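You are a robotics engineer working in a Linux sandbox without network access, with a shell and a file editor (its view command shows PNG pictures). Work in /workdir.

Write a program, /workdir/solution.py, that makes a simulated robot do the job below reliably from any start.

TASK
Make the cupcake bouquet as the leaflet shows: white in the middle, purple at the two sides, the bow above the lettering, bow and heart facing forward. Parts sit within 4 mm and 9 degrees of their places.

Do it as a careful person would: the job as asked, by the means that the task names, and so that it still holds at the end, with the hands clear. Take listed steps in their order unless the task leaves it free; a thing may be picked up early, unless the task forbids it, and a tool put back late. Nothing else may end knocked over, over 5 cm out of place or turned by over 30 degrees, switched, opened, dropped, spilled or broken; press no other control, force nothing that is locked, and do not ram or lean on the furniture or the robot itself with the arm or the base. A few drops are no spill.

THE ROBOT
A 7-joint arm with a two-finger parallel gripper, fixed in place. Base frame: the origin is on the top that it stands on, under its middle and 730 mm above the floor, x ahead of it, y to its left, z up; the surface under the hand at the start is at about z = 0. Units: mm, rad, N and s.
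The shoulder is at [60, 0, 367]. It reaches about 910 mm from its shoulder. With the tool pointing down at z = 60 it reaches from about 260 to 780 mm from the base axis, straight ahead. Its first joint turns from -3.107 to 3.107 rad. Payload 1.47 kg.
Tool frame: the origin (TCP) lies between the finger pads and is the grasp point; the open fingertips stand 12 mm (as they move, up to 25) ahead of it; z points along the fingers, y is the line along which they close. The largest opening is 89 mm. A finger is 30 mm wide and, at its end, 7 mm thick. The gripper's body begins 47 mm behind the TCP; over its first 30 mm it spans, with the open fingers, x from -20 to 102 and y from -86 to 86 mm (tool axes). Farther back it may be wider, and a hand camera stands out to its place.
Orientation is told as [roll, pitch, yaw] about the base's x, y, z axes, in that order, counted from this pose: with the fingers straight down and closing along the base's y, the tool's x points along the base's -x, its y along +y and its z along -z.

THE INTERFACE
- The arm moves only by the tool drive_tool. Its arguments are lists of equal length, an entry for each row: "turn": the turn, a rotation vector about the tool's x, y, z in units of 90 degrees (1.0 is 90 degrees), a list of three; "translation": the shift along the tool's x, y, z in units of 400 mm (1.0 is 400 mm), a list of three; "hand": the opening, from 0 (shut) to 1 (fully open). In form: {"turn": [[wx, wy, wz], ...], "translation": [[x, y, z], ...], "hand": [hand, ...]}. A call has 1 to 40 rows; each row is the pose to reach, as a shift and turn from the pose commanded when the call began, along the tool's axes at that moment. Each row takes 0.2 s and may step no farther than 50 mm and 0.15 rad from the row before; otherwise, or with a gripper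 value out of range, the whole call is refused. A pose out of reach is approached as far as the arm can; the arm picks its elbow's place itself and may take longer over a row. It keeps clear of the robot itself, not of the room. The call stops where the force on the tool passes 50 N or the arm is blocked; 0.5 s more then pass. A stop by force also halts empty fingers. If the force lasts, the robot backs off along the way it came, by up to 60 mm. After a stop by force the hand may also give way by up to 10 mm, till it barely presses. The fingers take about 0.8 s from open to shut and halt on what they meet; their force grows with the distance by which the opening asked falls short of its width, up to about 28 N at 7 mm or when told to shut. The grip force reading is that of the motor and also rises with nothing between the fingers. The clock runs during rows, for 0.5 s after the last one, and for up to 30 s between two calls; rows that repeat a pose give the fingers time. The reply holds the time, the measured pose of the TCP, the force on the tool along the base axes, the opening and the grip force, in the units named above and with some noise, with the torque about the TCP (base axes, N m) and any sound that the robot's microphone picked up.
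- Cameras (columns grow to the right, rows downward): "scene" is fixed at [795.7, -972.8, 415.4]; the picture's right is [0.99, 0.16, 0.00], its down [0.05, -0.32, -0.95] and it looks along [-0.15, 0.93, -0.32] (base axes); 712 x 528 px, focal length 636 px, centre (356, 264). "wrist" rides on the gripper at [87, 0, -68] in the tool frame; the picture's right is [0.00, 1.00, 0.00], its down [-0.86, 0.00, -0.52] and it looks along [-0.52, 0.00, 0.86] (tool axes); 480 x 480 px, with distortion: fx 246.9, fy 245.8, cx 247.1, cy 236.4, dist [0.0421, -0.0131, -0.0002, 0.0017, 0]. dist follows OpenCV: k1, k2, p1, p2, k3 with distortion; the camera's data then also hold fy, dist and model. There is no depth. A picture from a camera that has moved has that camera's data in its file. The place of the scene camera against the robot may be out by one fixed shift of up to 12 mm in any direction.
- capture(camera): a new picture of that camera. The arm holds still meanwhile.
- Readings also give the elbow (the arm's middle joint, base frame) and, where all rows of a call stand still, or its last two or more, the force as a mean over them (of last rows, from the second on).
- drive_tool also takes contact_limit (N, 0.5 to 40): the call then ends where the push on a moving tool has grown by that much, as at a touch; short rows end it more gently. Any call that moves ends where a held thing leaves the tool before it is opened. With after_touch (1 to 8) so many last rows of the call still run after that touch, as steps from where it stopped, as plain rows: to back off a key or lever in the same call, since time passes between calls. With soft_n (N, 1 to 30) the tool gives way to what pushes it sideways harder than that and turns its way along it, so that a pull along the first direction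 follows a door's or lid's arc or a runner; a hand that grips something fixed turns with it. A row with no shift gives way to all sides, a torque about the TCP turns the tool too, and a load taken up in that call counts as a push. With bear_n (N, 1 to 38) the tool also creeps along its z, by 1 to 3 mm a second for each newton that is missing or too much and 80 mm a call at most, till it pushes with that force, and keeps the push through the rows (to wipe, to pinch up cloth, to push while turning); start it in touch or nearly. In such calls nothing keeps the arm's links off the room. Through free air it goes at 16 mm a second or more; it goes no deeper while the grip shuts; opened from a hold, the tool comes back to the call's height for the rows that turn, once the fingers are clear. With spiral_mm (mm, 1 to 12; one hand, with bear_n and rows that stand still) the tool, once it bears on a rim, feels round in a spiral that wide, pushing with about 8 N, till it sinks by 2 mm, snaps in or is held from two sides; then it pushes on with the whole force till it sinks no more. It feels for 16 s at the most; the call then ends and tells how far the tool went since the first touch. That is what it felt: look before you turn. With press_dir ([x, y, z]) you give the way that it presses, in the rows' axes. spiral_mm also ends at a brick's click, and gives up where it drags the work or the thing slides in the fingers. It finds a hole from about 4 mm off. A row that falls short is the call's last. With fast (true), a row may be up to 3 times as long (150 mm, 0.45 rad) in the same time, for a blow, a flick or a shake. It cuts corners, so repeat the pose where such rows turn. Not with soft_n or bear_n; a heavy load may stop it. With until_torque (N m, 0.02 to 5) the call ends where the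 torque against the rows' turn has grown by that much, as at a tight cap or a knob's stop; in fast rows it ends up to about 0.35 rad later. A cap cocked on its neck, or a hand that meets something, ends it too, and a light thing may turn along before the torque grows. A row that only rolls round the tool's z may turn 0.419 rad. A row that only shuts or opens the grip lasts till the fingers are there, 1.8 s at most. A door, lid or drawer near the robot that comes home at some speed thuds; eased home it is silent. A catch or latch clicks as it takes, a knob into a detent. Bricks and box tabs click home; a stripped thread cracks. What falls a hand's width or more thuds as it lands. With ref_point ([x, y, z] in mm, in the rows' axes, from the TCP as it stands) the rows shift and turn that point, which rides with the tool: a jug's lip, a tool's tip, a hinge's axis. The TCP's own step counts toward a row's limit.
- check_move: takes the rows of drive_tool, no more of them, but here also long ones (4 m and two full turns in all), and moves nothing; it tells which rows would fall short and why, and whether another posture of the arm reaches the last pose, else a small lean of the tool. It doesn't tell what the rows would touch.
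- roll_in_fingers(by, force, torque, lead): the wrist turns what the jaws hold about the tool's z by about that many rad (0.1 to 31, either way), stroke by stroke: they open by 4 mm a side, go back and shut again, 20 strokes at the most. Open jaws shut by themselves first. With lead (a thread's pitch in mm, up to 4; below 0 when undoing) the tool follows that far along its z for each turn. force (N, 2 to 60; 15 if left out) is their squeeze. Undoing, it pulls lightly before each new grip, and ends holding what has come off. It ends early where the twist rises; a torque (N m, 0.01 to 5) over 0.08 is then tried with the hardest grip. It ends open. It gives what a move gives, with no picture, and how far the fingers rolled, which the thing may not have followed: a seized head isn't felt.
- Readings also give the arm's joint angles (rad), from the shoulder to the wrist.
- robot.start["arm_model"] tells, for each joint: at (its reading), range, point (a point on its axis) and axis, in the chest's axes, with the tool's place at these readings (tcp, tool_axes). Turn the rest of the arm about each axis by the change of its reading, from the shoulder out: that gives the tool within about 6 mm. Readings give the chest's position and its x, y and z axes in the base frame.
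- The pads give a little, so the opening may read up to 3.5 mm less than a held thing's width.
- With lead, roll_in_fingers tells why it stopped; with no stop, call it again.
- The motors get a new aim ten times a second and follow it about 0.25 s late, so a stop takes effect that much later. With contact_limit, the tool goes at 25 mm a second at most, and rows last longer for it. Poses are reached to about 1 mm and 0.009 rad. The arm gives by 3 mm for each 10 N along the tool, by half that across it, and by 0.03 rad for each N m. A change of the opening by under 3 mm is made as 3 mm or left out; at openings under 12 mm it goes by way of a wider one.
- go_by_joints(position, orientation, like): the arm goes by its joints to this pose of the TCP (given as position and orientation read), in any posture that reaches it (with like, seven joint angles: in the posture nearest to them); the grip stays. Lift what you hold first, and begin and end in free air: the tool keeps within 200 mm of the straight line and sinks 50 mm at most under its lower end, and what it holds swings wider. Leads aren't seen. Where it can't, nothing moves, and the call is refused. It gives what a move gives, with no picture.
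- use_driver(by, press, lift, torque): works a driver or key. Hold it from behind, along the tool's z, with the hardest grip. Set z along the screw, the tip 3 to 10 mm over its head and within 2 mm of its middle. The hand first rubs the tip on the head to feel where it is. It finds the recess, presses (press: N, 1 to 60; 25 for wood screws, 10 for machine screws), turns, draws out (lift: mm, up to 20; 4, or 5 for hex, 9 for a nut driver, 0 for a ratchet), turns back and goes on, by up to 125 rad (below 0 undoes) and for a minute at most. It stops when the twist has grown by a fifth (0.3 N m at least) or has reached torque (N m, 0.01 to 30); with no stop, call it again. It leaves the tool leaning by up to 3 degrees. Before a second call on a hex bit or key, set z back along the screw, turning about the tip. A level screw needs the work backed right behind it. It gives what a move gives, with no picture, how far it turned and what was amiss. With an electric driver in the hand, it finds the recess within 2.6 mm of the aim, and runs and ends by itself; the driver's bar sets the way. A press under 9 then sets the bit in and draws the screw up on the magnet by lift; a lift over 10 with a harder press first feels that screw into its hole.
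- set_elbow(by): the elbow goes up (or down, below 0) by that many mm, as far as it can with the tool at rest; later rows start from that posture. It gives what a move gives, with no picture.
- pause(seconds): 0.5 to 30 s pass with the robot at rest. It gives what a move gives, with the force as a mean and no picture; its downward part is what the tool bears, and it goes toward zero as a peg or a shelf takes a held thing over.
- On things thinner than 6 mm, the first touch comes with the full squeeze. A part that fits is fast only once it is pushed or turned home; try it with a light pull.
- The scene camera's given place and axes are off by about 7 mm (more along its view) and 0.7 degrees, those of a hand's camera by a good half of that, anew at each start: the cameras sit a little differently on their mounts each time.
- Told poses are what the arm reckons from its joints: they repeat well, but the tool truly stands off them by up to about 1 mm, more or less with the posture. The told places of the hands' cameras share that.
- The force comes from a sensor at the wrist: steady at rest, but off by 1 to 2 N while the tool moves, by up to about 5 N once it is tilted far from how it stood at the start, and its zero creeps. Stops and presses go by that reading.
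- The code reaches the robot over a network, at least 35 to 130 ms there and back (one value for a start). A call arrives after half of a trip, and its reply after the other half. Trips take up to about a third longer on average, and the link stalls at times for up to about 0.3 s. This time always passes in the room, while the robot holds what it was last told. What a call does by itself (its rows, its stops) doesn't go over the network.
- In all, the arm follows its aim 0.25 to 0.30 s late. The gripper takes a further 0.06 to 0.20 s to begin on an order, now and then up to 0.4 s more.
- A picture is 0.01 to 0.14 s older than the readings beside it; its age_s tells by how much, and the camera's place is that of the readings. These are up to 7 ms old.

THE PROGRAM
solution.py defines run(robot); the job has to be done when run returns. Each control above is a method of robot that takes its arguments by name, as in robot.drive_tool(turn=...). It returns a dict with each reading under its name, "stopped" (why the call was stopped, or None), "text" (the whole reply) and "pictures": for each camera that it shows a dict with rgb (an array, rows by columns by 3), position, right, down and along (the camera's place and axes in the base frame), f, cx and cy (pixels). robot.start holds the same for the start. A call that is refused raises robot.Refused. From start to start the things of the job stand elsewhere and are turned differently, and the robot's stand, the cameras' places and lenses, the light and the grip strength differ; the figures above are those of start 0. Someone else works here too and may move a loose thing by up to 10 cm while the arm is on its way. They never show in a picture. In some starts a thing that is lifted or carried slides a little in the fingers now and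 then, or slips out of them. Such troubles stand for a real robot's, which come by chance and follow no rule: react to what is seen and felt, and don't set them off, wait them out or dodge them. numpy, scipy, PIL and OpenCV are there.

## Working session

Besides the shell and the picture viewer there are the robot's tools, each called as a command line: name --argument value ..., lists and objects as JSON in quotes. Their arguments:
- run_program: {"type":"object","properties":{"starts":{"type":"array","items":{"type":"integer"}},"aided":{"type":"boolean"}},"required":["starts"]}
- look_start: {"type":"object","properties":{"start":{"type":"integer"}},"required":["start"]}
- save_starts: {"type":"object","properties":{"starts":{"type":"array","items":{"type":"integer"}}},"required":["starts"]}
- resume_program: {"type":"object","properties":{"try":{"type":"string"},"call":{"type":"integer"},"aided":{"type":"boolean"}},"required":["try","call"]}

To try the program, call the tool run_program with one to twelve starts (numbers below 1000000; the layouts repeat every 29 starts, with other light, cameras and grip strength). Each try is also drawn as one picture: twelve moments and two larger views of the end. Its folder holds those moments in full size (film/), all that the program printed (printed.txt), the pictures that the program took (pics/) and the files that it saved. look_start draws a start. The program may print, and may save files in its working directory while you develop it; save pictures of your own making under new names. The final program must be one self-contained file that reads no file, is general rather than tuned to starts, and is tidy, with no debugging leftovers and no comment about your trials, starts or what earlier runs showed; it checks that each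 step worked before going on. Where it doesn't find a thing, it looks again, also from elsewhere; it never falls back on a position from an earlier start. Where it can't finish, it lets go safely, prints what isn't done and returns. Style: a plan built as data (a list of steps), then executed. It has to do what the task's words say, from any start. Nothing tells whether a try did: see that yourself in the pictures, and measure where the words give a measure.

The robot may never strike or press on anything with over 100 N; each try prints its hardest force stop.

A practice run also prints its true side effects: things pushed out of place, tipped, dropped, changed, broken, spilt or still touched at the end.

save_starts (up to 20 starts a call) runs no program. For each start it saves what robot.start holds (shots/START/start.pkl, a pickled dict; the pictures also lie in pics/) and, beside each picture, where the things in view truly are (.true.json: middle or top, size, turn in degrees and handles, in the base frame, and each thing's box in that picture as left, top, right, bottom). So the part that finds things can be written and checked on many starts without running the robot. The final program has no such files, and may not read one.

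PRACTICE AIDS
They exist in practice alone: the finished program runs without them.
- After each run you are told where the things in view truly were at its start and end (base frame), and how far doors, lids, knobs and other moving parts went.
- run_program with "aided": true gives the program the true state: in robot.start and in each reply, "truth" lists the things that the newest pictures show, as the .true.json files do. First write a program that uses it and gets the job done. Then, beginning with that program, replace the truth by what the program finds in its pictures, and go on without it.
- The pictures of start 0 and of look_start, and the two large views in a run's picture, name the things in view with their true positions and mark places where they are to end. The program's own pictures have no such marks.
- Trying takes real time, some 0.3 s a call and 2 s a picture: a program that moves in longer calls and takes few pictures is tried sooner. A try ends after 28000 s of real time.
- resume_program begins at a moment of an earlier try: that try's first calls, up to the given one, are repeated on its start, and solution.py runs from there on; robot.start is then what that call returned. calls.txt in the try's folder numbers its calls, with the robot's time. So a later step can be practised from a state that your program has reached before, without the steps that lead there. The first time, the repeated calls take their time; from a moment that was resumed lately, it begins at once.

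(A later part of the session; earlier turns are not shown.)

```bash
cd /workdir; cat src/80_job.py
```

```text
# ---------------------------------------------------------------- doing the job

ATTEMPTS = 6


def camera_at(eye, sight, up):
    return pose(eye, axes_along(sight, np.cross(sight, up)))


def sweep(start, shift):
    """Camera poses that cover the table: along an inner ring and back along an outer one."""
    rings = [(480, 470, -26, np.linspace(-100, 80, 5)), (490, 550, 11, np.linspace(75, -105, 7))]
    cameras = []
    for radius, height, lean, azimuths in rings:
        for azimuth in azimuths[::-1] if start > 0 else azimuths:
            outward = about(2, (azimuth + shift) * DEG) @ X
            sight = outward * math.sin(lean * DEG) - Z * math.cos(lean * DEG)
            cameras.append(camera_at(SHOULDER * X + radius * outward + height * Z, sight, outward))
    return cameras


def straightened(thing, views, others):
    """A part that stands nearly upright is taken to stand quite so."""
    if angle_between(thing.axis, Z) > 6 * DEG or on_pot(thing):
        return thing
    upright = Thing(thing.kind, pose(thing.middle, axes_along(Z, thing.pose[:3, 0])) @ pose(-thing.kind.middle))
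    return fit(upright, views, others, (3, 3, 2, 0.004, 0.004, 0.05), 3)


class Held:
    """A part in the fingers: its pose in the tool's frame, and its shape as the pads squeeze it."""

    def __init__(self, kind, hold, at, opening):
        self.kind, self.hold, self.pose = kind, hold, at
        squeeze = inv(at) @ np.diag([1, 1 if kind in PICKS else opening / hold.width, 1, 1]) @ at
        self.shape = Kind(kind.name, [part.moved(squeeze) for part in kind.parts], kind.middle[2])

    def thing(self, tool):
        return Thing(self.shape, tool @ self.pose)

    def balls(self):
        return np.array([np.r_[apply(self.pose, z * Z), radius] for z, radius in BULK[self.kind]])


class Job:
    def __init__(self, robot):
        self.robot, self.arm, self.table = robot, Arm(robot), Table()
        self.mount = inv(self.arm.tool) @ camera_pose(robot.start['pictures']['wrist'])
        self.lens = self.held = self.lost = None
        self.failed = []  # tool poses at which something went wrong

    # looking

    def picture(self):
        return self.robot.capture(camera='wrist')['pictures']['wrist']

    def view(self, picture):
        view = View(picture, self.lens, self.arm.opening)
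        return view.without([self.held.thing(view.tool)]) if self.held else view

    def look(self):
        return self.view(self.picture())

    def sweep_pictures(self, shift=0):
        start = bearing(self.arm.tool[:3, 3])
        self.stand_back()
        pictures = []
        for posture in postures(np.array(sweep(start, shift)) @ inv(self.mount), samples=181):
            with contextlib.suppress(NoWay):
                self.go(posture)
                pictures.append(self.picture())
        return pictures

    def views_of(self, point, distance, slant, count):
        """Views of a point from several sides, each from the handiest pose that is clear."""
        views = []
        for side in around(count) + bearing(point) + math.pi:
            sights = [about(2, side + turned) @ about(1, math.pi - slant * share * DEG) @ Z
                      for turned in (0, -0.5, 0.5) for share in (1, 0.4, -0.4)]
            tools = np.array([camera_at(point - sight * (distance + back), sight, about(2, side + math.pi + roll) @ X)
                              for back in (0, 50, 120) for sight in sights for roll in around(12)]) @ inv(self.mount)
            q = postures(tools)
            tools, q = tools[np.isfinite(q[:, 0])], q[np.isfinite(q[:, 0])]
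            eyes = (tools @ self.mount)[:, :3, 3]
            cost = awkwardness(q) + norm(eyes - point + sights[0] * distance, axis=1) / 40 + tools[:, :2, 0] @ sights[0][:2]
            cost[clearance(*robot_balls(q, self.hand()), self.table.things()) < 30] = np.inf
            if np.isfinite(cost).any():
                with contextlib.suppress(NoWay):
                    self.go(q[cost.argmin()])
                    views.append(self.look())
        return views

    def begin(self):
        """Finds everything on the table and calibrates the camera, on the fingers and then on the pot."""
        table = self.table
        self.arm.slide(pose(Z * max(400 - self.arm.tool[2, 3], 0)) @ self.arm.tool, pace=40)
        pictures = [self.robot.start['pictures']['wrist']] + self.sweep_pictures()
        self.lens = lens_from_fingers(pictures, self.mount)
        views = [self.view(picture) for picture in pictures]
        table.update(views)
        self.find_missing(POT)
        views += self.inspect_pot()
        agreeing = [view for view in views if view.shows(table.pot.middle) and evidence(table.pot, [view], table.around_pot()) > LIKELY]
        table.pot = fit(table.pot, agreeing, table.around_pot(), FLAT, 6, calibrate=True)
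        table.refine(table.loose + [table.rack], views)

    def find_missing(self, kind, near=None):
        """Looks again, first around a place and then over the whole table, until none of a kind is missing."""
        held = self.held.kind if self.held else None
        if near is not None:
            self.table.update(self.views_of(np.r_[near[:2], 40], 380, 20, 3), held)
        for shift in (15, -12):
            if self.table.missing(held)[kind]:
                self.table.update([self.view(picture) for picture in self.sweep_pictures(shift)], held)

    def inspect_pot(self):
        """Places the pot from close views, and gives those views."""
        table = self.table
        for _ in range(3):
            if not table.pot:
                break
            views = self.views_of(table.pot.middle + 25 * Z, 200 if table.done else 170, 24, 3)
            table.update_pot(views[-1:])
            views = [view for view in views if not table.gone(Thing(table.bouquet(), table.pot.pose), [view], table.around_pot())]
            pot = fit(Thing(table.bouquet(), table.pot.pose), views, table.around_pot(), FLAT, 5)
            if len(views) > 1 and all(evidence(pot, [view], table.around_pot()) > LIKELY for view in views):
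                table.pot.pose = pot.pose
                return views
            if not views:
                self.find_missing(POT, table.pot.middle)
        raise Trouble('the pot was not found')

    # moving

    def hand(self):
        """Balls that fill the hand and what it holds."""
        balls = hand_balls(self.arm.opening)
        return np.r_[balls, self.held.balls()] if self.held else balls

    def go(self, posture):
        for _ in range(4):
            if self.arm.travel(posture, self.hand(), self.table.things()):
                return
            if not self.held:
                break
            self.measure_held()
        raise Trouble('the arm was stopped on its way')

    def go_to_work(self, hover, tool):
        """Goes to the posture from which a tool pose is reached, and shuns that pose if there is no way."""
        try:
            self.go(hover)
        except NoWay:
            self.failed.append(tool)
            raise

    def stand_back(self):
        self.go(postures([neutral(bearing(self.arm.tool[:3, 3]))])[0])

    def withdraw(self, direction, distance):
        """Goes straight away, carrying on after stops that a sliding part causes."""
        goal = pose(direction * distance) @ self.arm.tool
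        for _ in range(3):
            if self.arm.slide(goal, pace=12) < 5 or not self.arm.stopped:
                return

    # taking a part

    def choose(self, things, targets):
        """The thing that is easiest to bring to one of the targets and the grips that would do, or None."""
        useful = list(useful_grips(things[0].kind, targets, self.table.things(but=things[0] if on_pot(things[0]) else None)))
        grips = {thing: grip for thing in things if (grip := self.grip_for(thing, useful))}
        return (min(grips, key=lambda thing: grips[thing].cost), useful) if grips else None

    def grip_for(self, thing, useful):
        return best_grip(thing, useful, self.mount[:3, 3], self.table.things(but=thing), self.failed)

    def sight(self, thing, views):
        """Brings the pose of a loose part up to date from close views."""
        others = self.table.things(but=thing)
        seen, score = best_fit([thing], views, others, LOOSE / 2, 6)
        if score < SURE:
            seen, score = max((seen, score), settle(thing.kind, thing.middle, views, others), key=lambda pair: pair[1])
        if score < LIKELY or self.table.gone(seen, views[-1:], others):
            self.table.forget(thing)
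            raise Lost(thing.kind, thing.middle)
        thing.pose = straightened(seen, views, others).pose
        return score

    def approach(self, thing, useful):
        """Brings the open hand over a part, looks at it and its neighbours, and gives the grip and the views."""
        table, views = self.table, []
        if angle_between(thing.axis, Z) > 12 * DEG:
            views = self.views_of(thing.middle, 190, 30, 3)
            self.sight(thing, views)
        for _ in range(3):
            grip = self.grip_for(thing, useful)
            if not grip:
                break
            print('   grip', f'cost {grip.cost:.1f} w {grip.hold.width} open {grip.opening} lean {math.asin(-grip.tool[2, 0]) / DEG:.0f}', grip.posture, file=_LOG)
            self.arm.grip(grip.opening)
            self.go_to_work(grip.posture, thing.pose @ grip.tool)
            views.append(self.look())
            self.sight(thing, views)
            nearby = [other for other in table.loose + [table.rack]
                      if other and other is not thing and norm(other.middle - thing.middle) < 130 + other.kind.radius]
            for other in nearby:
                if table.gone(other, views[-1:], table.things(but=other)):
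                    table.forget(other)
                    raise Lost(other.kind, other.middle)
            if np.isfinite(taking_costs(thing, grip.tool[None], grip.opening, self.mount[:3, 3], table.things(but=thing))[0][0]):
                distance, angle = apart(self.arm.tool, thing.pose @ grip.tool @ pose(-HOVER * Z))
                if distance < 20 and angle < 12 * DEG:
                    return grip, views
        raise Trouble(f'the {thing.kind.name} cannot be gripped')

    def close_on(self, thing, grip, views):
        """Feels the way down around a part, centres on it by a last look and shuts the fingers."""
        arm = self.arm
        arm.slide(thing.pose @ grip.tool @ pose(-45 * Z))
        if arm.slide(thing.pose @ grip.tool, pace=5, contact_limit=5) > 2.5:
            self.failed.append(thing.pose @ grip.tool)
            raise Trouble(f'the hand did not get to the {thing.kind.name}')
        self.sight(thing, views + [self.look()])
        distance, angle = apart(arm.tool, thing.pose @ grip.tool)
        if distance > 7 or angle > 10 * DEG:
            raise Trouble(f'the {thing.kind.name} has shifted')
        if distance > 1.2 or angle > 1.5 * DEG:
            arm.slide(thing.pose @ grip.tool, pace=3, contact_limit=5)
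        arm.grip(*grip.hold.squeeze)
        if arm.stopped:
            arm.grip(grip.hold.squeeze[-1])
        if abs(arm.opening - grip.hold.width + 1) > 4 and thing.kind not in CUPCAKES:
            self.failed.append(arm.tool)
            raise Trouble(f'the fingers missed the {thing.kind.name}')

    def take(self, thing, useful):
        arm = self.arm
        grip, views = self.approach(thing, useful)
        try:
            self.close_on(thing, grip, views)
        except Trouble:
            arm.grip(grip.opening)
            self.withdraw(-arm.tool[:3, 2], HOVER)
            raise
        self.table.forget(thing)
        off_centre = (inv(arm.tool) @ thing.pose @ grip.tool)[:3, 3] * (1, 0, 1)
        self.held = Held(thing.kind, grip.hold, pose(off_centre) @ inv(grip.tool), arm.opening)
        self.withdraw(way_out(thing), LIFT)
        self.measure_held()

    def measure_held(self):
        """Sees how the part sits in the fingers, and gives the view, in which it is then masked out."""
        view = View(self.picture(), self.lens, self.arm.opening)
        kind, start = self.held.kind, self.held.thing(view.tool)
        spread = np.array([1.2, 0.4, 1.2, 0.005, 0.05, 0.005])
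        seen, score = best_fit([start], [view], [], spread, 4, view.tool)
        if score < SURE or norm(seen.middle - start.middle) > 2:
            pivot = pose(start.middle, view.tool[:3, :3])
            starts = [Thing(start.kind, pivot @ pose((x, 0, z), about(1, pitch)) @ inv(pivot) @ start.pose)
                      for x, z in ((0, 0), (0, 7), (-7, 3), (7, 3)) for pitch in (-0.3, -0.12, 0, 0.12, 0.3)]
            slid, better = best_fit([seen] + starts, [view], [], 3 * spread, 6, view.tool)
            if better > score + 0.04:
                seen, score = slid, better
        shut = kind not in CUPCAKES and self.arm.opening < self.held.hold.width - 6
        if shut or score < 0.25:
            self.held = None
            raise Lost(kind, start.middle)
        print('   held', f'{score:.2f}', self.arm.opening, (seen.middle - start.middle) @ view.tool[:3, :3], untwist(seen.pose @ inv(start.pose))[3:] @ view.tool[:3, :3] / DEG, 'NOTE' if norm(seen.middle - start.middle) > 2.5 or score < 0.5 else '', file=_LOG)
        self.held.pose = inv(view.tool) @ seen.pose
        return view.without([seen])

    def fetch(self, step):
        """Takes a part for a step. One that no grip can bring to its place is first set down in a handier way."""
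        table, kind = self.table, step.kind
        for _ in range(3):
            if not any(thing.kind is kind for thing in table.loose):
                self.find_missing(kind)
            things = [thing for thing in table.loose if thing.kind is kind]
            things = [thing for thing in things if on_pot(thing)] or things
            if not things:
                raise Trouble(f'no {kind.name} was found')
            if choice := self.choose(things, table.seated(step).pose[None]):
                return self.take(*choice)
            choices = (self.choose(things, lying_poses(kind, table.free_spot(), tilt)) for tilt in SET_DOWN[kind])
            if not (choice := next(filter(None, choices), None)):
                break
            self.take(*choice)
            self.put_down()
        raise Trouble(f'no {kind.name} can be gripped')

    # putting a part in its place

    def locate_seat(self, step, views):
        """Where a step's part has to go as these views see it, which cancels what the arm is off by just here."""
        table = self.table
        others = table.things(but=table.pot)
        pot = fit(table.pot, views, others, (1.5, 1.5, 0.5, 0.002, 0.002, 0.012), 5)
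        target = pot.pose @ seat(step)
        print('   pot', round(evidence(Thing(table.bouquet(), pot.pose), views[-1:], table.around_pot()), 2), untwist(inv(table.pot.pose) @ pot.pose) / (1, 1, 1, DEG, DEG, DEG), file=_LOG)
        if evidence(Thing(table.bouquet(), pot.pose), views[-1:], table.around_pot()) < LIKELY or apart(pot.pose, table.pot.pose)[0] > 3:
            raise Lost(POT, table.pot.middle)
        if step.kind in CUPCAKES:
            under = Step(1, CUP, step.socket)
            cup = fit(Thing(CUP, pot.pose @ seat(under)), views, table.things(but=under), (1, 1, 0.3, 0.01, 0.01, 0.01), 3)
            target = cup.pose @ inv(seat(under)) @ seat(step)
        return target

    def hover_over(self, targets):
        """Carries the held part over the handiest of the targets, and gives the pose that it is to take, or None."""
        grip = inv(self.held.pose)
        ends, (costs,), (hovers,) = placings(self.held.kind, grip[None], self.held.hold.width, targets, self.table.things())
        costs += 0.15 * norm(hovers - self.arm.joints, axis=1) + sum(8 * alike(ends @ grip, tool) for tool in self.failed)
        if not np.isfinite(costs).any():
            return None
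        best = np.nanargmin(costs)
        self.go_to_work(hovers[best], ends[best] @ grip)
        return ends[best]

    def insert(self, step):
        arm = self.arm
        planned = self.table.seated(step).pose
        end = self.hover_over(planned[None])
        if end is None:
            self.put_down()
            raise Trouble(f'the {step.kind.name} needs another grip')
        spin = inv(planned) @ end
        depth, touch = (13, dict(contact_limit=3)) if step.kind in CUPCAKES else (-FOOT_HEIGHT[step.kind], dict(contact_limit=8, soft_n=1.8))
        views = [self.measure_held()]
        target = self.locate_seat(step, views) @ spin
        top = arm.tool[:3, 3]
        try:
            for nudge in [np.zeros(3), *lathe((1.8, 0), sides=4)]:
                arm.slide(target @ pose((depth + 12) * Z) @ inv(self.held.pose), pace=15)
                target = self.locate_seat(step, views + [self.measure_held()]) @ spin
                home = target @ pose(nudge) @ inv(self.held.pose)
                arm.slide(pose(target[:3, 2] * (depth + 4)) @ home, pace=10)
                if arm.slide(home, pace=1.8, **touch) < 6 and (arm.tool - home)[:3, 3] @ target[:3, 2] < 2.5:
                    self.release()
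                    self.table.done.append(step)
                    return
                if not arm.stopped:
                    break
            self.failed.append(home)
            raise Trouble(f'the {step.kind.name} did not go in')
        finally:
            self.withdraw(target[:3, 2], (top - arm.tool[:3, 3]) @ target[:3, 2])

    def put_down(self):
        """Sets the held part down on a free spot of the table."""
        kind = self.held.kind
        for tilt in SET_DOWN[kind]:
            end = self.hover_over(lying_poses(kind, self.table.free_spot(), tilt))
            if end is not None:
                self.measure_held()
                self.arm.slide(end @ inv(self.held.pose), pace=3, contact_limit=3)
                self.table.loose.append(Thing(kind, self.arm.tool @ self.held.pose))
                self.release()
                return self.withdraw(Z, HOVER)
        raise Trouble(f'the {kind.name} cannot be set down')

    def release(self):
        self.arm.grip(self.held.hold.width + RELEASE)
        self.held = None

    # checking

    def sits_right(self, step, views):
        wanted = self.table.seated(step)
        seen, score = best_fit([wanted], views, self.table.things(but=step), LOOSE / 3, 5)
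        off = norm(seen.middle - wanted.middle)
        tilt = apart(seen.pose, wanted.pose)[1] if step.kind in PICKS else angle_between(seen.axis, wanted.axis)
        print('   seat', step.kind.name, step.socket, len(views), f'score {score:.2f} off {off:.1f} tilt {tilt / DEG:.1f}', apply(inv(wanted.pose), seen.middle) - seen.kind.middle, '' if score > LIKELY and off < 4 and tilt < 9 * DEG else 'NOTE', file=_LOG)
        return score > LIKELY and off < 4 and tilt < 9 * DEG

    def check_seat(self, step, views):
        """Makes sure that a step's part sits in its place; if closer views deny it, the part counts as loose."""
        if self.sits_right(step, views):
            return
        wanted = self.table.seated(step)
        views = self.views_of(wanted.middle, 190, 25, 3)
        self.sits_right(step, views)

    def review(self):
        views = self.inspect_pot()
        for step in [step for step in self.table.done if step.kind is not CUP]:
            self.check_seat(step, views)

    # working through the plan

    def recover(self):
        """Seeks what was last found to be gone."""
        lost, self.lost = self.lost, None
        if lost and lost.kind is POT:
            self.inspect_pot()
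        elif lost:
            self.find_missing(lost.kind, lost.place)

    def attempt(self, step):
        if self.held and self.held.kind is not step.kind:
            self.put_down()
        if not self.held:
            self.fetch(step)
        self.insert(step)
        self.check_seat(step, [self.look()])

    def execute(self, plan):
        """Works stage by stage; a step that fails waits until the others of its stage have had their turn."""
        failures = Counter()
        while True:
            step = min((step for step in plan if step not in self.table.done), default=None,
                       key=lambda step: (step.stage, bool(self.held) and self.held.kind is not step.kind, failures[step] // 2))
            try:
                self.recover()
                if not step:
                    return self.review()
                self.attempt(step)
            except Trouble as trouble:
                self.lost = trouble if isinstance(trouble, Lost) else None
                failures[step] += 1
                if failures[step] == ATTEMPTS:
                    raise

    def finish(self):
        """Leaves the hand empty and clear of everything."""
        with contextlib.suppress(Trouble):
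            if self.held:
                self.put_down()
        with contextlib.suppress(Trouble):
            self.stand_back()


def run(robot):
    job = Job(robot)
    try:
        job.begin()
        job.execute(PLAN)
    except (Trouble, robot.Refused) as trouble:
        left = [f'{step.kind.name} ({step.socket})' for step in PLAN if step not in job.table.done]
        print(f'Stopped because {trouble}. Not done: {", ".join(left) or "the last check"}.')
    job.finish()
```

```bash
cd /workdir; cat src/55_plan.py src/60_arm.py src/70_grips.py
```

```text
# ---------------------------------------------------------------- the plan, in the leaflet's order

Step = namedtuple('Step', 'stage kind socket')

PLAN = [Step(1, CUP, name) for name in ROUND_SOCKETS] + [
    Step(2, PURPLE, 'left'),
    Step(2, PURPLE, 'right'),
    Step(2, PINK, 'back left'),
    Step(2, PINK, 'back right'),
    Step(2, PINK, 'front left'),
    Step(2, PINK, 'front right'),
    Step(2, WHITE, 'middle'),
    Step(3, HEART, 'back'),
    Step(3, BOW, 'front')]

FOOT_HEIGHT = {CUP: -20, HEART: -22, BOW: -22, WHITE: 3, PINK: 3, PURPLE: 3}  # over the socket's mouth


def seat(step):
    """Where a step's part belongs, in the pot's frame."""
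    return SOCKETS[step.socket] @ pose(FOOT_HEIGHT[step.kind] * Z)


# ---------------------------------------------------------------- what stands on the table

class Table:
    def __init__(self):
        self.pot = self.rack = self.leaflet = None
        self.loose = []
        self.done = []
        self.ground = []  # places where parts have stood, and so where there is table

    def seated(self, step):
        return Thing(IN_CUP.get(step.kind, step.kind), self.pot.pose @ seat(step))

    def around_pot(self):
        return [thing for thing in [STAND, self.rack, self.leaflet] + self.loose if thing]

    def things(self, but=None):
        """Everything known, but for one thing or one step's part."""
        seated = [self.seated(step) for step in self.done if step != but and self.pot]
        return [thing for thing in self.around_pot() + [self.pot] + seated if thing and thing is not but]

    def bouquet(self):
        """The pot and all that has been put on it, as one shape."""
        parts = [part.moved(seat(step)) for step in self.done for part in IN_CUP.get(step.kind, step.kind).parts]
        return Kind('bouquet', POT.parts + parts, POT.middle[2])

    def missing(self, held=None):
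        wanted = Counter(step.kind for step in PLAN if step not in self.done)
        wanted.update(kind for kind, thing in ((POT, self.pot), (RACK, self.rack), (LEAFLET, self.leaflet)) if not thing)
        return wanted - Counter([thing.kind for thing in self.loose] + [held])

    @staticmethod
    def gone(thing, views, others):
        """Whether the views plainly show that a thing is no longer where it was."""
        colour, area = coverage(thing, [view for view in views if view.shows(thing.middle)], others)
        return area > 300 and colour < 0.45

    def update(self, views, held=None):
        """Takes in what a set of views from above shows, and seeks what is missing."""
        self.update_pot(views)
        for thing in [thing for thing in self.loose + [self.rack] if thing]:
            seeing = [view for view in views if view.shows(thing.middle)]
            others = self.things(but=thing)
            if len(seeing) > 1 and evidence(thing, seeing, others) < 0.25 or self.gone(thing, views, others):
                self.forget(thing)
        for kind in (CUP, LEAFLET, PURPLE, PINK, HEART, BOW, RACK, WHITE):
            if kind is LEAFLET:
                self.leaflet = find_leaflet(views, self.things(but=self.leaflet)) or self.leaflet
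            elif kind is RACK:
                self.rack = self.rack or find_fixture(RACK, views, self.things())
            else:
                self.loose += find_parts(kind, self.missing(held)[kind], views, self.things())
        self.ground = self.ground or [thing.middle[:2] for thing in self.loose]
        picks = [thing.middle for thing in self.loose if thing.kind in PICKS]
        if self.rack and picks and apply(inv(self.rack.pose), picks)[:, 0].min() > 50:
            self.rack.pose = self.rack.pose @ turn(2, math.pi)  # the picks stand at the rack's -x end

    def update_pot(self, views):
        shape, others = self.bouquet(), self.around_pot()
        if self.pot:
            seeing = [view for view in views if view.shows(self.pot.middle)]
            if not seeing or evidence(Thing(shape, self.pot.pose), seeing, others) > LIKELY:
                return
        found = find_fixture(POT, views, others, shape)
        if found:
            self.pot = Thing(POT, found.pose)

    def refine(self, things, views):
        for thing in filter(None, things):
            seeing = sorted((view for view in views if view.shows(thing.middle)), key=lambda view: norm(view.eye - thing.middle))
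            thing.pose = fit(thing, seeing[:5], self.things(but=thing), FLAT if thing is self.rack else LOOSE / 3, 4).pose

    def free_spot(self):
        """A place on the table with room around it, within easy reach."""
        places = np.concatenate([np.linspace(a, b, 5) for a, b in itertools.product(self.ground, self.ground)])
        room = np.min([norm(places - thing.middle[:2], axis=1) - thing.kind.radius
                       for thing in self.things() if thing is not STAND], 0)
        return places[np.argmax(np.minimum(room, 110) - np.abs(norm(places, axis=1) - 520) / 4)]

    def forget(self, thing):
        if thing is self.rack:
            self.rack = None
        else:
            self.loose.remove(thing)


# ---------------------------------------------------------------- moving the arm

RISES = 60, 130, 230  # heights over a pose from which the arm may come down to it


class Trouble(Exception):
    """Something went wrong in a way that another attempt may mend."""


class NoWay(Trouble):
    """The arm cannot get to a posture."""


class Lost(Trouble):
    """A thing is not where it was thought to be."""

    def __init__(self, kind, place):
        super().__init__(f'the {kind.name} is not where it was')
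        self.kind, self.place = kind, place


def neutral(azimuth):
    """A high pose near the column, from which the whole table can be reached."""
    outward = about(2, azimuth) @ X
    return pose(SHOULDER * X + 420 * outward + 440 * Z, axes_along(-Z, outward))


def bearing(place):
    return math.atan2(place[1], place[0] - SHOULDER[0])


def swing_path(a, b):
    """Postures evenly between two postures, and the places of the TCP in them."""
    path = np.linspace(a, b, 6 + int(np.abs(b - a).max() / 0.04))
    return path, forward(path)[0][:, :3, 3]


def swing_is_clear(a, b, hand, things):
    """Whether the arm can swing from one posture to another, with more room the farther from both."""
    path, track = swing_path(a, b)
    gaps = clearance(*robot_balls(path, hand), things)
    ends = [gaps[i] - 2 + 0.1 * np.maximum(norm(track - track[i], axis=1) - 60, 0) for i in (0, -1)]
    return bool((gaps >= np.minimum(np.minimum(*ends), 25)).all())


def legs(a, b):
    """The ends of the pieces of a swing that are each straight enough for one call."""
    _, track = swing_path(a, b)
    line = np.linspace(track[0], track[-1], len(track))
    if norm(track - line, axis=1).max() < 160 and track[:, 2].min() > line[:, 2].min() - 35:
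        return [b]
    return legs(a, (a + b) / 2) + legs((a + b) / 2, b)


def stopovers(posture, least_rise):
    """Postures by way of which the arm may leave or reach a posture; the last is the neutral one."""
    tool = forward(posture)[0]
    away = about(2, bearing(tool[:3, 3])) @ X * np.clip((500 - norm(tool[:2, 3])) / 400, -0.6, 0.6)
    raised = [pose(way * rise) @ tool for rise in RISES if rise >= least_rise for way in (Z, Z + away)]
    high = postures([neutral(bearing(tool[:3, 3]))])[0]
    return [q for q in (*postures(raised, near=posture), np.r_[high[:4], posture[4:]], high) if np.isfinite(q[0])]


def route(start, goal, hand, things, least_rise):
    """The shortest clear way from one posture to another as a list of postures, or None."""
    nodes, sides = [start, goal], []
    for end, posture in enumerate((start, goal)):
        stops = stopovers(posture, least_rise)
        direct = [end] if not least_rise or forward(posture)[0][2, 3] > 350 else []
        sides.append(direct + list(range(len(nodes), len(nodes) + len(stops))))
        nodes += stops
    nodes.append((nodes[sides[0][-1]] + nodes[sides[1][-1]]) / 2)
    detours = [], [sides[0][-1]], [sides[1][-1]], [len(nodes) - 1], [sides[0][-1], sides[1][-1]]
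    ways = {tuple(dict.fromkeys([0, a, *via, b, 1])) for a in sides[0] for via in detours for b in sides[1]}
    roomy = clearance(*robot_balls(np.array(nodes), hand), things) > 8
    clear = functools.cache(lambda i, j: (j == 1 or roomy[j]) and swing_is_clear(nodes[i], nodes[j], hand, things))
    length = functools.cache(lambda i, j: 0.5 + norm(nodes[i] - nodes[j]))
    for way in sorted(ways, key=lambda way: sum(length(i, j) for i, j in itertools.pairwise(way))):
        if all(clear(i, j) for i, j in itertools.pairwise(way)):
            return [end for i, j in itertools.pairwise(way) for end in legs(nodes[i], nodes[j])]
    return None


class Arm:
    def __init__(self, robot):
        self.robot = robot
        self.asked = FULL_OPENING
        self.note(robot.start)

    def note(self, reply):
        self.tool = pose(reply['position'], Rotation.from_euler('xyz', reply['orientation']).as_matrix() @ DOWN_AXES)
        self.joints = np.array(reply['joint angles'])
        self.opening = reply['opening']
        self.stopped = reply.get('stopped')

    def drive(self, rows, openings, **options):
        self.asked = openings[-1]
        self.note(self.robot.drive_tool(turn=(rows[:, 3:] / (math.pi / 2)).tolist(), translation=(rows[:, :3] / 400).tolist(),
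                                        hand=[float(opening) / FULL_OPENING for opening in openings], **options))

    def grip(self, *openings):
        self.drive(np.zeros((len(openings), 6)), openings)

    def slide(self, goal, pace=20.0, **options):
        """Goes straight towards a pose, `pace` mm a row, and tells how far from it the tool ended."""
        step = untwist(inv(self.tool) @ goal)
        count = int(np.clip(math.ceil(max(norm(step[:3]) / pace, norm(step[3:]) / 0.08)), 1, 40))
        self.drive(step * np.arange(1, count + 1)[:, None] / count, [self.asked] * count, **options)
        distance, angle = apart(self.tool, goal)
        return max(distance, 60 * angle)

    def swing(self, posture):
        """Goes by the joints, or feels its way straight there if that is refused, and tells whether it arrived."""
        goal = forward(posture)[0]
        orientation = Rotation.from_matrix(goal[:3, :3] @ DOWN_AXES).as_euler('xyz')
        try:
            self.note(self.robot.go_by_joints(position=goal[:3, 3].tolist(), orientation=orientation.tolist(),
                                              like=posture.tolist()))
        except self.robot.Refused:
            distance, angle = apart(self.tool, goal)
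            if distance > 1.2 * RISES[-1] or angle > 3 * DEG:
                raise
            self.slide(goal, pace=5, contact_limit=5)
        return apart(self.tool, goal)[0] < 5

    def travel(self, goal, hand, things):
        """Takes a clear way to a posture, and tells whether the arm arrived or was stopped on the way."""
        for least_rise in (0, *RISES):
            way = route(self.joints, goal, hand, things, least_rise)
            if way:
                with contextlib.suppress(self.robot.Refused):
                    return all(self.swing(posture) for posture in way)
        raise NoWay('the arm has no clear way')


# ---------------------------------------------------------------- choosing grips

# A hold: the part's width between the pads, the turn of that line from the part's y, its height on the part,
# how far the fingertips may reach past it, and the openings to ask for, one after the other.
Hold = namedtuple('Hold', 'width turn height depths squeeze')
HOLDS = {CUP: [Hold(50, 0, 28.2, (6,), (52, 42))],
         HEART: [Hold(12, 0, 117, (13, 6), (15, 0)), Hold(50, math.pi / 2, 122, (10, 4), (53, 42))],
         BOW: [Hold(14, 0, 79, (12, 6), (17, 0)), Hold(55, math.pi / 2, 78, (10, 4), (58, 47))],
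         **{kind: [Hold(48, 0, 29, (12, 8), (52, 48.5, 45.2, 42))] for kind in CUPCAKES}}
LEANS = np.arange(-90, 91, 15) * DEG
SET_DOWN = {CUP: (0, 50, 90), HEART: (90,), BOW: (90,), **{kind: (0, 104) for kind in CUPCAKES}}  # tilts in degrees
HOVER, LIFT = 70.0, 50.0
RELEASE = 9.0  # how much wider than a part the fingers open to let it go

Grip = namedtuple('Grip', 'cost hold tool opening posture')  # `tool` is told in the part's frame


def symmetries(kind):
    return turn(2, around(2 if kind in PICKS else 24))


def on_pot(thing):
    return lowest(thing) > 50


def way_out(thing):
    """A part that stands in a socket is drawn out along its axis, any other straight up."""
    return thing.axis if on_pot(thing) and angle_between(thing.axis, Z) < 40 * DEG else Z


def lying_poses(kind, place, tilt):
    """Poses in which a part with this tilt just touches the table at a place."""
    things = [resting(kind, np.r_[place, 0], yaw, tilt) for yaw in around(8 if tilt else 1)]
    return np.array([pose(-lowest(thing) * Z) @ thing.pose for thing in things])


def stroke_costs(tools, strokes, hand, things):
    """The cost of working at each tool pose, going there and away straight along the strokes.

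    It is infinite where that cannot be done. Also gives the postures at the first stroke's far end.
    """
    costs, hovers = np.full(len(tools), np.inf), np.zeros((len(tools), 7))
    gap = clearance(hand[:, :3] @ tools[:, :3, :3].transpose(0, 2, 1) + tools[:, None, :3, 3], hand[:, 3], things)
    left = np.flatnonzero(gap > 1.5)
    q = postures(tools[left])
    left, q = left[np.isfinite(q[:, 0])], q[np.isfinite(q[:, 0])]
    costs[left] = awkwardness(q)
    for stroke in strokes[::-1]:
        hovers[left] = postures((pose(stroke) @ tools)[left], near=q)
        smooth = np.abs(hovers[left] - q).max(1) < 0.8
        costs[left[~smooth]] = np.inf
        left, q = left[smooth], q[smooth]
        costs[left] += 0.5 * awkwardness(hovers[left])
        for share in (0, 0.15, 0.35, 0.65, 1):
            gap[left] = np.minimum(gap[left], clearance(*robot_balls(q + (hovers[left] - q) * share, hand), things))
    return np.where(gap > 1.2, costs + 15 / np.maximum(gap, 1), np.inf), hovers


def placings(kind, grips, width, targets, things):
    """For each grip, each target pose and each turn that leaves the part looking the same:
    the part's pose, the cost of putting it there and the posture from which to do so."""
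    ends = (targets[:, None] @ symmetries(kind)).reshape(-1, 4, 4)
    outward = np.repeat([way_out(Thing(kind, target)) for target in targets], len(symmetries(kind)), 0)
    hand = np.r_[hand_balls(width + RELEASE), hand_balls(width - 5)]
    costs, hovers = stroke_costs((ends @ grips[:, None]).reshape(-1, 4, 4),
                                 [np.tile(outward * HOVER, (len(grips), 1))], hand, things)
    return ends, costs.reshape(len(grips), -1), hovers.reshape(len(grips), -1, 7)


def useful_grips(kind, targets, things):
    """For each hold, the grips with which a part can be put at one of the targets, and at what cost."""
    for rank, hold in enumerate(HOLDS[kind]):
        depths, leans = (v.ravel() for v in np.meshgrid(hold.depths, LEANS))
        grips = (pose(hold.height * Z, about(2, hold.turn) @ DOWN_AXES) @ turn(1, leans)
                 @ pose((depths - fingertip(hold.width - 2))[:, None] * Z))
        costs = placings(kind, grips, hold.width, targets, things)[1].min(1)
        costs += (leans / 0.6) ** 2 + 0.4 * (hold.depths[0] - depths) + 3 * rank
        if np.isfinite(costs).any():
            yield hold, grips[np.isfinite(costs)], costs[np.isfinite(costs)]


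def taking_costs(thing, grips, opening, eye, others):
    """The cost of taking a part with each grip, and the posture from which to go in."""
    tools, hand = thing.pose @ grips, hand_balls(opening)
    back = -HOVER * tools[:, :3, 2]
    costs, hovers = stroke_costs(tools, [back, way_out(thing) * LIFT], hand, others)
    costs[clearance(hand[:, :3] @ tools[:, :3, :3].transpose(0, 2, 1) + tools[:, None, :3, 3], hand[:, 3], [thing]) < 1] = np.inf
    sights = tools[:, :3, :3] @ eye + tools[:, :3, 3] + back - thing.middle
    hidden = clearance(thing.middle + sights[:, None] * np.linspace(0.25, 1, 8)[:, None], 8, others) < 0
    return costs + 6 * hidden, hovers


def best_grip(thing, useful, eye, others, failed):
    """The best of the useful grips on a part, unlike the tool poses that have failed; or None."""
    best = None
    for hold, grips, later in useful:
        grips = (symmetries(thing.kind) @ grips[:, None]).reshape(-1, 4, 4)
        extra = np.repeat(later, len(symmetries(thing.kind)))
        for tool in failed:
            extra = extra + 8 * alike(thing.pose @ grips, tool)
        for spare, tight in ((16, 0), (8, 3)):
            if best is None or best.cost > extra.min() + tight + 1:
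                costs, hovers = taking_costs(thing, grips, hold.width + spare, eye, others)
                costs += extra + tight
                i = costs.argmin()
                if costs[i] < (best.cost if best else np.inf):
                    best = Grip(costs[i], hold, grips[i], hold.width + spare, hovers[i])
    return best


def alike(tools, tool):
    return (norm(tools[:, :3, 3] - tool[:3, 3], axis=1) < 25) & (norm(tools[:, :3, :3] - tool[:3, :3], axis=(1, 2)) < 0.5)
```

```bash
cd /workdir; cat src/10_geometry.py src/20_kinematics.py src/30_shapes.py
```

```text
"""Builds the cupcake bouquet: seven stem cups, seven cupcakes, then the heart and the bow.

Everything is found with the wrist camera, by fitting shape models to the edges in its pictures.
Grips and paths are chosen with a model of the arm and of what stands on the table.
Lengths are in mm, angles in rad, forces in N.
"""
import contextlib
import copy
import functools
import itertools
import math
from collections import Counter, namedtuple

import cv2
import numpy as np
from scipy.optimize import minimize
from scipy.spatial.transform import Rotation


# ---------------------------------------------------------------- poses (4 x 4 matrices)

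X, Y, Z = np.eye(3)
DEG = math.pi / 180


def unit(v):
    v = np.asarray(v, float)
    return v / (np.linalg.norm(v, axis=-1, keepdims=True) + 1e-12)


def wrap(angle):
    return (angle + math.pi) % (2 * math.pi) - math.pi


def around(count):
    return np.arange(count) * 2 * math.pi / count


def about(axis, angle):
    """Rotation matrices about coordinate axis 0, 1 or 2."""
    angle = np.asarray(angle, float)
    i, j = (axis + 1) % 3, (axis + 2) % 3
    m = np.zeros(angle.shape + (3, 3))
    m[..., axis, axis] = 1
    m[..., i, i] = m[..., j, j] = np.cos(angle)
    m[..., j, i] = np.sin(angle)
    m[..., i, j] = -m[..., j, i]
    return m


def pose(place=(0, 0, 0), axes=np.eye(3)):
    place = np.asarray(place, float)
    t = np.zeros(np.broadcast_shapes(place.shape[:-1], axes.shape[:-2]) + (4, 4))
    t[..., :3, :3], t[..., :3, 3], t[..., 3, 3] = axes, place, 1
    return t


def turn(axis, angle):
    return pose(axes=about(axis, angle))


def twist(vector):
    """The pose given by a shift and a rotation vector."""
    return pose(vector[:3], Rotation.from_rotvec(vector[3:6]).as_matrix())


def untwist(t):
    return np.r_[t[:3, 3], Rotation.from_matrix(t[:3, :3]).as_rotvec()]


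def axes_along(z, x_hint):
    z = unit(z)
    x = unit(x_hint - z * (x_hint @ z))
    return np.c_[x, np.cross(z, x), z]


def apply(t, points):
    return np.asarray(points, float) @ t[:3, :3].T + t[:3, 3]


def angle_between(a, b):
    return math.acos(np.clip(unit(a) @ unit(b), -1, 1))


def apart(a, b):
    """Distance and angle between two poses."""
    step = untwist(inv(a) @ b)
    return norm(step[:3]), norm(step[3:])


inv, norm = np.linalg.inv, np.linalg.norm


# ---------------------------------------------------------------- the arm's shape

SHOULDER = np.array([60.0, 0, 367])
UPPER_ARM = np.array([52.5, 0, 293])
FOREARM = np.array([-77.5, 0, 342.5])
WRIST_TO_TCP = np.array([-76.0, 0, 246.8])
FLANGE_AXES = np.diag([-1.0, -1, 1])
DOWN_AXES = np.diag([-1.0, 1, -1])
JOINT_MIN = np.array([-3.054, -2.024, -3.054, 0.4, -3.054, -1.658, -3.054])  # 0.4: elbow straight
JOINT_MAX = np.array([3.054, 2.059, 3.054, 3.159, 3.054, 3.106, 3.054])
FULL_OPENING = 89.0


def forward(q):
    """Tool pose, elbow and wrist for joint angles (..., 7)."""
    q = np.moveaxis(np.asarray(q, float), -1, 0)
    upper = about(2, q[0]) @ about(1, q[1]) @ about(2, q[2])
    fore = upper @ about(1, q[3])
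    hand = fore @ about(2, q[4]) @ about(1, q[5])
    elbow = SHOULDER + upper @ UPPER_ARM
    wrist = elbow + fore @ FOREARM
    return pose(wrist + hand @ WRIST_TO_TCP, hand @ about(2, q[6]) @ FLANGE_AXES), elbow, wrist


def joint_solutions(tools, samples):
    """Postures for tool poses (n, 4, 4), sampled over the last joint, and the pose each is for."""
    index = np.repeat(np.arange(len(tools)), samples)
    q7 = np.tile(np.linspace(-2.95, 2.95, samples), len(tools))
    hand = tools[index, :3, :3] @ FLANGE_AXES @ about(2, -q7)
    reach = np.einsum('nji,nj->ni', hand, tools[index, :3, 3] - SHOULDER) - WRIST_TO_TCP
    a, b = norm(UPPER_ARM), norm(FOREARM)
    with np.errstate(invalid='ignore', divide='ignore'):
        bend = np.arccos(((reach ** 2).sum(1) - a * a - b * b) / (2 * a * b))
        q4 = angle_between(UPPER_ARM, FOREARM) + bend
        span = about(1, -q4) @ UPPER_ARM + FOREARM
        roll = np.arcsin(-reach[:, 1] / span[:, 0])
    ok = np.isfinite(roll)
    index, q7, hand, reach, q4, span, roll = (v[ok] for v in (index, q7, hand, reach, q4, span, roll))
    found = []
    for q5 in (roll, wrap(math.pi - roll)):
        q6 = wrap(np.arctan2(span[:, 0] * np.cos(q5), span[:, 2]) - np.arctan2(reach[:, 0], reach[:, 2]))
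        m = hand @ about(1, -q6) @ about(2, -q5) @ about(1, -q4)
        for s in (1, -1):
            found.append(np.c_[np.arctan2(s * m[:, 1, 2], s * m[:, 0, 2]),
                               s * np.arccos(np.clip(m[:, 2, 2], -1, 1)),
                               np.arctan2(s * m[:, 2, 1], -s * m[:, 2, 0]), q4, q5, q6, q7])
    q, index = np.vstack(found), np.tile(index, 4)
    ok = (joint_room(q) > 0.08).all(1)
    return q[ok], index[ok]


def joint_room(q):
    return np.minimum(q - JOINT_MIN, JOINT_MAX - q)


def awkwardness(q):
    """Low with the elbow up, the wrist bent and every joint far from its ends."""
    cramped = (np.maximum(0, 1 - joint_room(q) / 0.45) ** 2).sum(-1)
    straight = np.exp(-((q[..., 5] + 0.17) / 0.3) ** 2)
    return 1.5 * q[..., 2] ** 2 + 0.25 * q[..., 4] ** 2 + 0.03 * q[..., 6] ** 2 + 4 * cramped + 2 * straight


def postures(tools, near=None, samples=90):
    """The best posture for each tool pose, if asked close to a given one; NaN where there is none."""
    tools = np.asarray(tools)
    q, index = joint_solutions(tools, samples)
    cost = awkwardness(q)
    if near is not None:
        cost = 0.1 * cost + ((q - np.broadcast_to(near, (len(tools), 7))[index]) ** 2).sum(1)
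    order = np.lexsort((cost, index))
    solved, first = np.unique(index[order], return_index=True)
    best = np.full((len(tools), 7), np.nan)
    best[solved] = q[order[first]]
    return best


def fingertip(opening):
    """How far ahead of the TCP the fingertips stand: they swing on links 55 mm long."""
    return math.sqrt(55 ** 2 - (opening / 2 - 9) ** 2) - 30


def hand_balls(opening):
    """Balls (x, y, z, radius) that fill the fingers, the gripper and its camera, in tool axes."""
    half, tip = opening / 2, fingertip(opening)
    finger = [(x, half + 3.5, tip - back, 3.8) for x in (-11.5, -4, 4, 11.5) for back in (3.5, 10)]
    finger += [(x, half + 6.5, tip - back, 7.5) for x in (-8, 8) for back in (19, 31)]
    finger += [(x, half + 11, tip - 46, 11) for x in (-5, 5)]
    finger += [(0, half + 21, tip - 64, 12), (0, half + 32, tip - 85, 11)]
    side = finger + [(0, 31, -68, 24), (0, 40, -58, 14), (0, 22, -100, 31), (0, 15, -135, 37)]
    middle = [(0, 0, -68, 24), (-38, 0, -100, 22), (-38, 0, -120, 22), (93, 0, -78, 23),
              (68, 0, -104, 10), (50, 0, -122, 10), (0, 0, -175, 41), (0, 0, -215, 43), (0, 0, -255, 45)]
    return np.array(side + [(x, -y, z, r) for x, y, z, r in side] + middle, float)


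def robot_balls(q, hand):
    """Centres (n, k, 3) and radii (k) of the balls that fill the hand and the arm in postures q."""
    tool, elbow, wrist = forward(q)
    centres = hand[:, :3] @ tool[:, :3, :3].transpose(0, 2, 1) + tool[:, None, :3, 3]
    share = np.linspace(0, 1, 7)[:, None]
    forearm = elbow[:, None] * (1 - share) + wrist[:, None] * share
    return np.concatenate([centres, forearm], 1), np.r_[hand[:, 3], 62, 62, 58, 55, 52, 52, 55]


# ---------------------------------------------------------------- shapes, made of convex parts

DIRECTIONS = np.array([Z, -Z] + [about(2, a) @ about(1, b) @ Z for a in around(24) for b in around(24)[1:12]])
FAR = 45.0  # clearances above this are not told apart


class Part:
    """A convex piece of a thing. The outlines of traced parts are sought in the pictures.

    A part of the colour 'hollow' is the dark mouth of an opening and is seen from one side only.
    """

    def __init__(self, points, colour=None, traced=True, facing=None, layer=0):
        self.points, self.colour, self.facing, self.layer = points, colour, facing, layer
        self.traced = traced and colour is not None
        self.centre = (points.min(0) + points.max(0)) / 2
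        self.radius = norm(points - self.centre, axis=1).max()
        self.support = (points @ DIRECTIONS.T).max(0)

    def moved(self, t):
        facing = None if self.facing is None else t[:3, :3] @ self.facing
        return Part(apply(t, self.points), self.colour, self.traced, facing, self.layer)


def lathe(*profile, sides=32):
    return np.array([(r * math.cos(a), r * math.sin(a), z) for r, z in profile for a in around(sides)])


def block(xs, ys, zs):
    return np.array(list(itertools.product(xs, ys, zs)), float)


def slab(outline, thickness, side=1):
    return np.array([(side * x, y, z) for x, z in outline for y in (-thickness / 2, thickness / 2)])


class Kind:
    """A sort of thing. Its frame has the origin at its foot and z along its axis."""

    def __init__(self, name, parts, middle):
        self.name, self.parts, self.middle = name, parts, np.array([0, 0, middle], float)
        self.radius = max(norm(p.points - self.middle, axis=1).max() for p in parts)


class Thing:
    def __init__(self, kind, at):
        self.kind, self.pose = kind, at

    @property
    def middle(self):
        return apply(self.pose, self.kind.middle)

    @property
    def axis(self):
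        return self.pose[:3, 2]


def socket(azimuth, radius, height, tilt):
    """The frame of a socket's mouth on the pot, whose lettering faces -y."""
    return turn(2, (azimuth + 90) * DEG) @ pose((0, -radius, height), about(0, tilt * DEG))


ROUND_SOCKETS = {'right': socket(0, 66.2, 99.9, 24), 'back right': socket(60, 66.2, 99.9, 24),
                 'back left': socket(120, 66.2, 99.9, 24), 'left': socket(180, 66.2, 99.9, 24),
                 'front left': socket(240, 66.2, 99.9, 24), 'front right': socket(300, 66.2, 99.9, 24),
                 'middle': socket(0, 0, 117.5, 0)}
SQUARE_SOCKETS = {'back': socket(90, 66.8, 96.9, 0), 'front': socket(270, 81.4, 92.3, 35)}
SOCKETS = {**ROUND_SOCKETS, **SQUARE_SOCKETS}


def pot_parts():
    parts = [Part(lathe((66, 0), (81, 62), (81, 69))),
             Part(lathe((74.7, 69.0), (56, 80), (38, 87), (19, 91.5), sides=64), 'olive', layer=-20)]
    for name, mouth in SOCKETS.items():
        if name in ROUND_SOCKETS:
            tube, hole = lathe((8.5, -24), (8.5, 0)), lathe((4.6, -2.7))
        else:
            tube, hole = block((-6.5, 6.5), (-6.5, 6.5), (-25, 0)), block((-3.25, 3.25), (-3.25, 3.25), [-2.2])
        parts += [Part(apply(mouth, tube), 'green', traced=False),
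                  Part(apply(mouth, hole), 'hollow', facing=mouth[:3, 2])]
    return parts


def cupcake(colour, foot=(17.5, 0)):
    return Kind(colour + ' cupcake', [Part(lathe(foot, (24.4, 27), (23.4, 30)), 'golden'),
                                      Part(lathe((23.2, 32.4), (23.6, 34.2), (21.6, 40), (12, 46)), colour)], 28)


def stick(length):
    return Part(block((-3, 3), (-3, 3), (0, length)), 'white')


HEART_LOBE = [(0, 90.5), (20.5, 112), (24.3, 119), (24.8, 124), (23, 130), (18, 134.6), (12, 136), (6, 134), (0, 127)]
BOW_WING = [(4, 72), (22, 65.5), (26.5, 69), (27.5, 87), (22, 93), (4, 84)]
BOW_TAIL = [(4, 72), (7, 57), (15, 60), (10, 70)]
SHEET = pose((0, -96, 0), about(0, 59 * DEG))
POSTS = [(x, y) for x in (-70, 0, 70, 140) for y in (-37, 37)] + [(-145, 37)]

POT = Kind('pot', pot_parts(), 80)
CUP = Kind('stem cup', [Part(lathe((4, 0), (4, 20)), 'green'), Part(lathe((24.8, 20.2), (25.1, 36.2)), 'green'),
                        Part(lathe((22.6, 36.2)), 'hollow', facing=Z)], 28.5)
CUPCAKES = WHITE, PINK, PURPLE = cupcake('white'), cupcake('pink'), cupcake('purple')
IN_CUP = {kind: cupcake(kind.parts[1].colour, (20.3, 11)) for kind in CUPCAKES}  # what shows above the rim
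HEART = Kind('heart', [stick(92)] + [Part(slab(HEART_LOBE, 12, side), 'red') for side in (1, -1)], 120)
BOW = Kind('bow', [stick(72), Part(block((-5.5, 5.5), (-7, 7), (72, 86)), 'pink')]
           + [Part(slab(outline, thickness, side), 'pink')
              for outline, thickness in ((BOW_WING, 10), (BOW_TAIL, 3)) for side in (1, -1)], 79)
PICKS = HEART, BOW
BULK = {CUP: [(6, 7), (28, 27)], HEART: [(5, 6), (30, 8), (55, 8), (80, 10), (115, 29)],  # balls: height, radius
        BOW: [(5, 6), (30, 8), (77, 31)], **{kind: [(14, 23), (28, 26)] for kind in CUPCAKES}}
RACK = Kind('rack', [Part(block((-170, 170), (-70, 70), (0, 8)), 'wood', layer=-200)]
            + [Part(lathe((10, 8), (10, 30), sides=12) + (x, y, 0), 'wood', traced=False) for x, y in POSTS], 8)
LEAFLET = Kind('leaflet', [Part(np.r_[apply(SHEET, block((-218, 218), (-4, 310), (0, 6))),
                                      block((-218, 218), [102], [0])], layer=-40)], 130)
FINGERS = Kind('fingers', [part for s in (1, -1) for part in (
    Part(block((-14.8, 14.8), (s * 44.4, s * 52), (-12, 12.1)), 'black'),
    Part(block((-20, 20), (s * 41, s * 65), (-28, -8)), layer=100))], 0)
STAND = Thing(Kind('stand', [Part(points) for points in (
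    block((-130, 141), (-126, 216), (85, 119)), lathe((112, 0), (112, 85)),
    lathe((64, 119), (52, 300)) + (60, 0, 0), lathe((80, 300), (80, 430)) + (60, 0, 0),
    lathe((32, 119), (32, 1500)) + (-100, 170, 0))], 200), np.eye(4))


def clearance(centres, radii, things):
    """The least gap between balls (..., k) and the table or any of the things."""
    radii = np.broadcast_to(radii, centres.shape[:-1]).ravel()
    flat = centres.reshape(-1, 3)
    gap = np.minimum(flat[:, 2] - radii, FAR)
    for thing in things:
        near = np.flatnonzero(norm(flat - thing.middle, axis=1) - radii - thing.kind.radius < gap)
        local = apply(inv(thing.pose), flat[near])
        for part in thing.kind.parts:
            close = norm(local - part.centre, axis=1) - radii[near] - part.radius < gap[near]
            if part.facing is None and close.any():
                i = near[close]
                gap[i] = np.minimum(gap[i], (local[close] @ DIRECTIONS.T - part.support).max(1) - radii[i])
    return gap.reshape(centres.shape[:-1]).min(-1)
```

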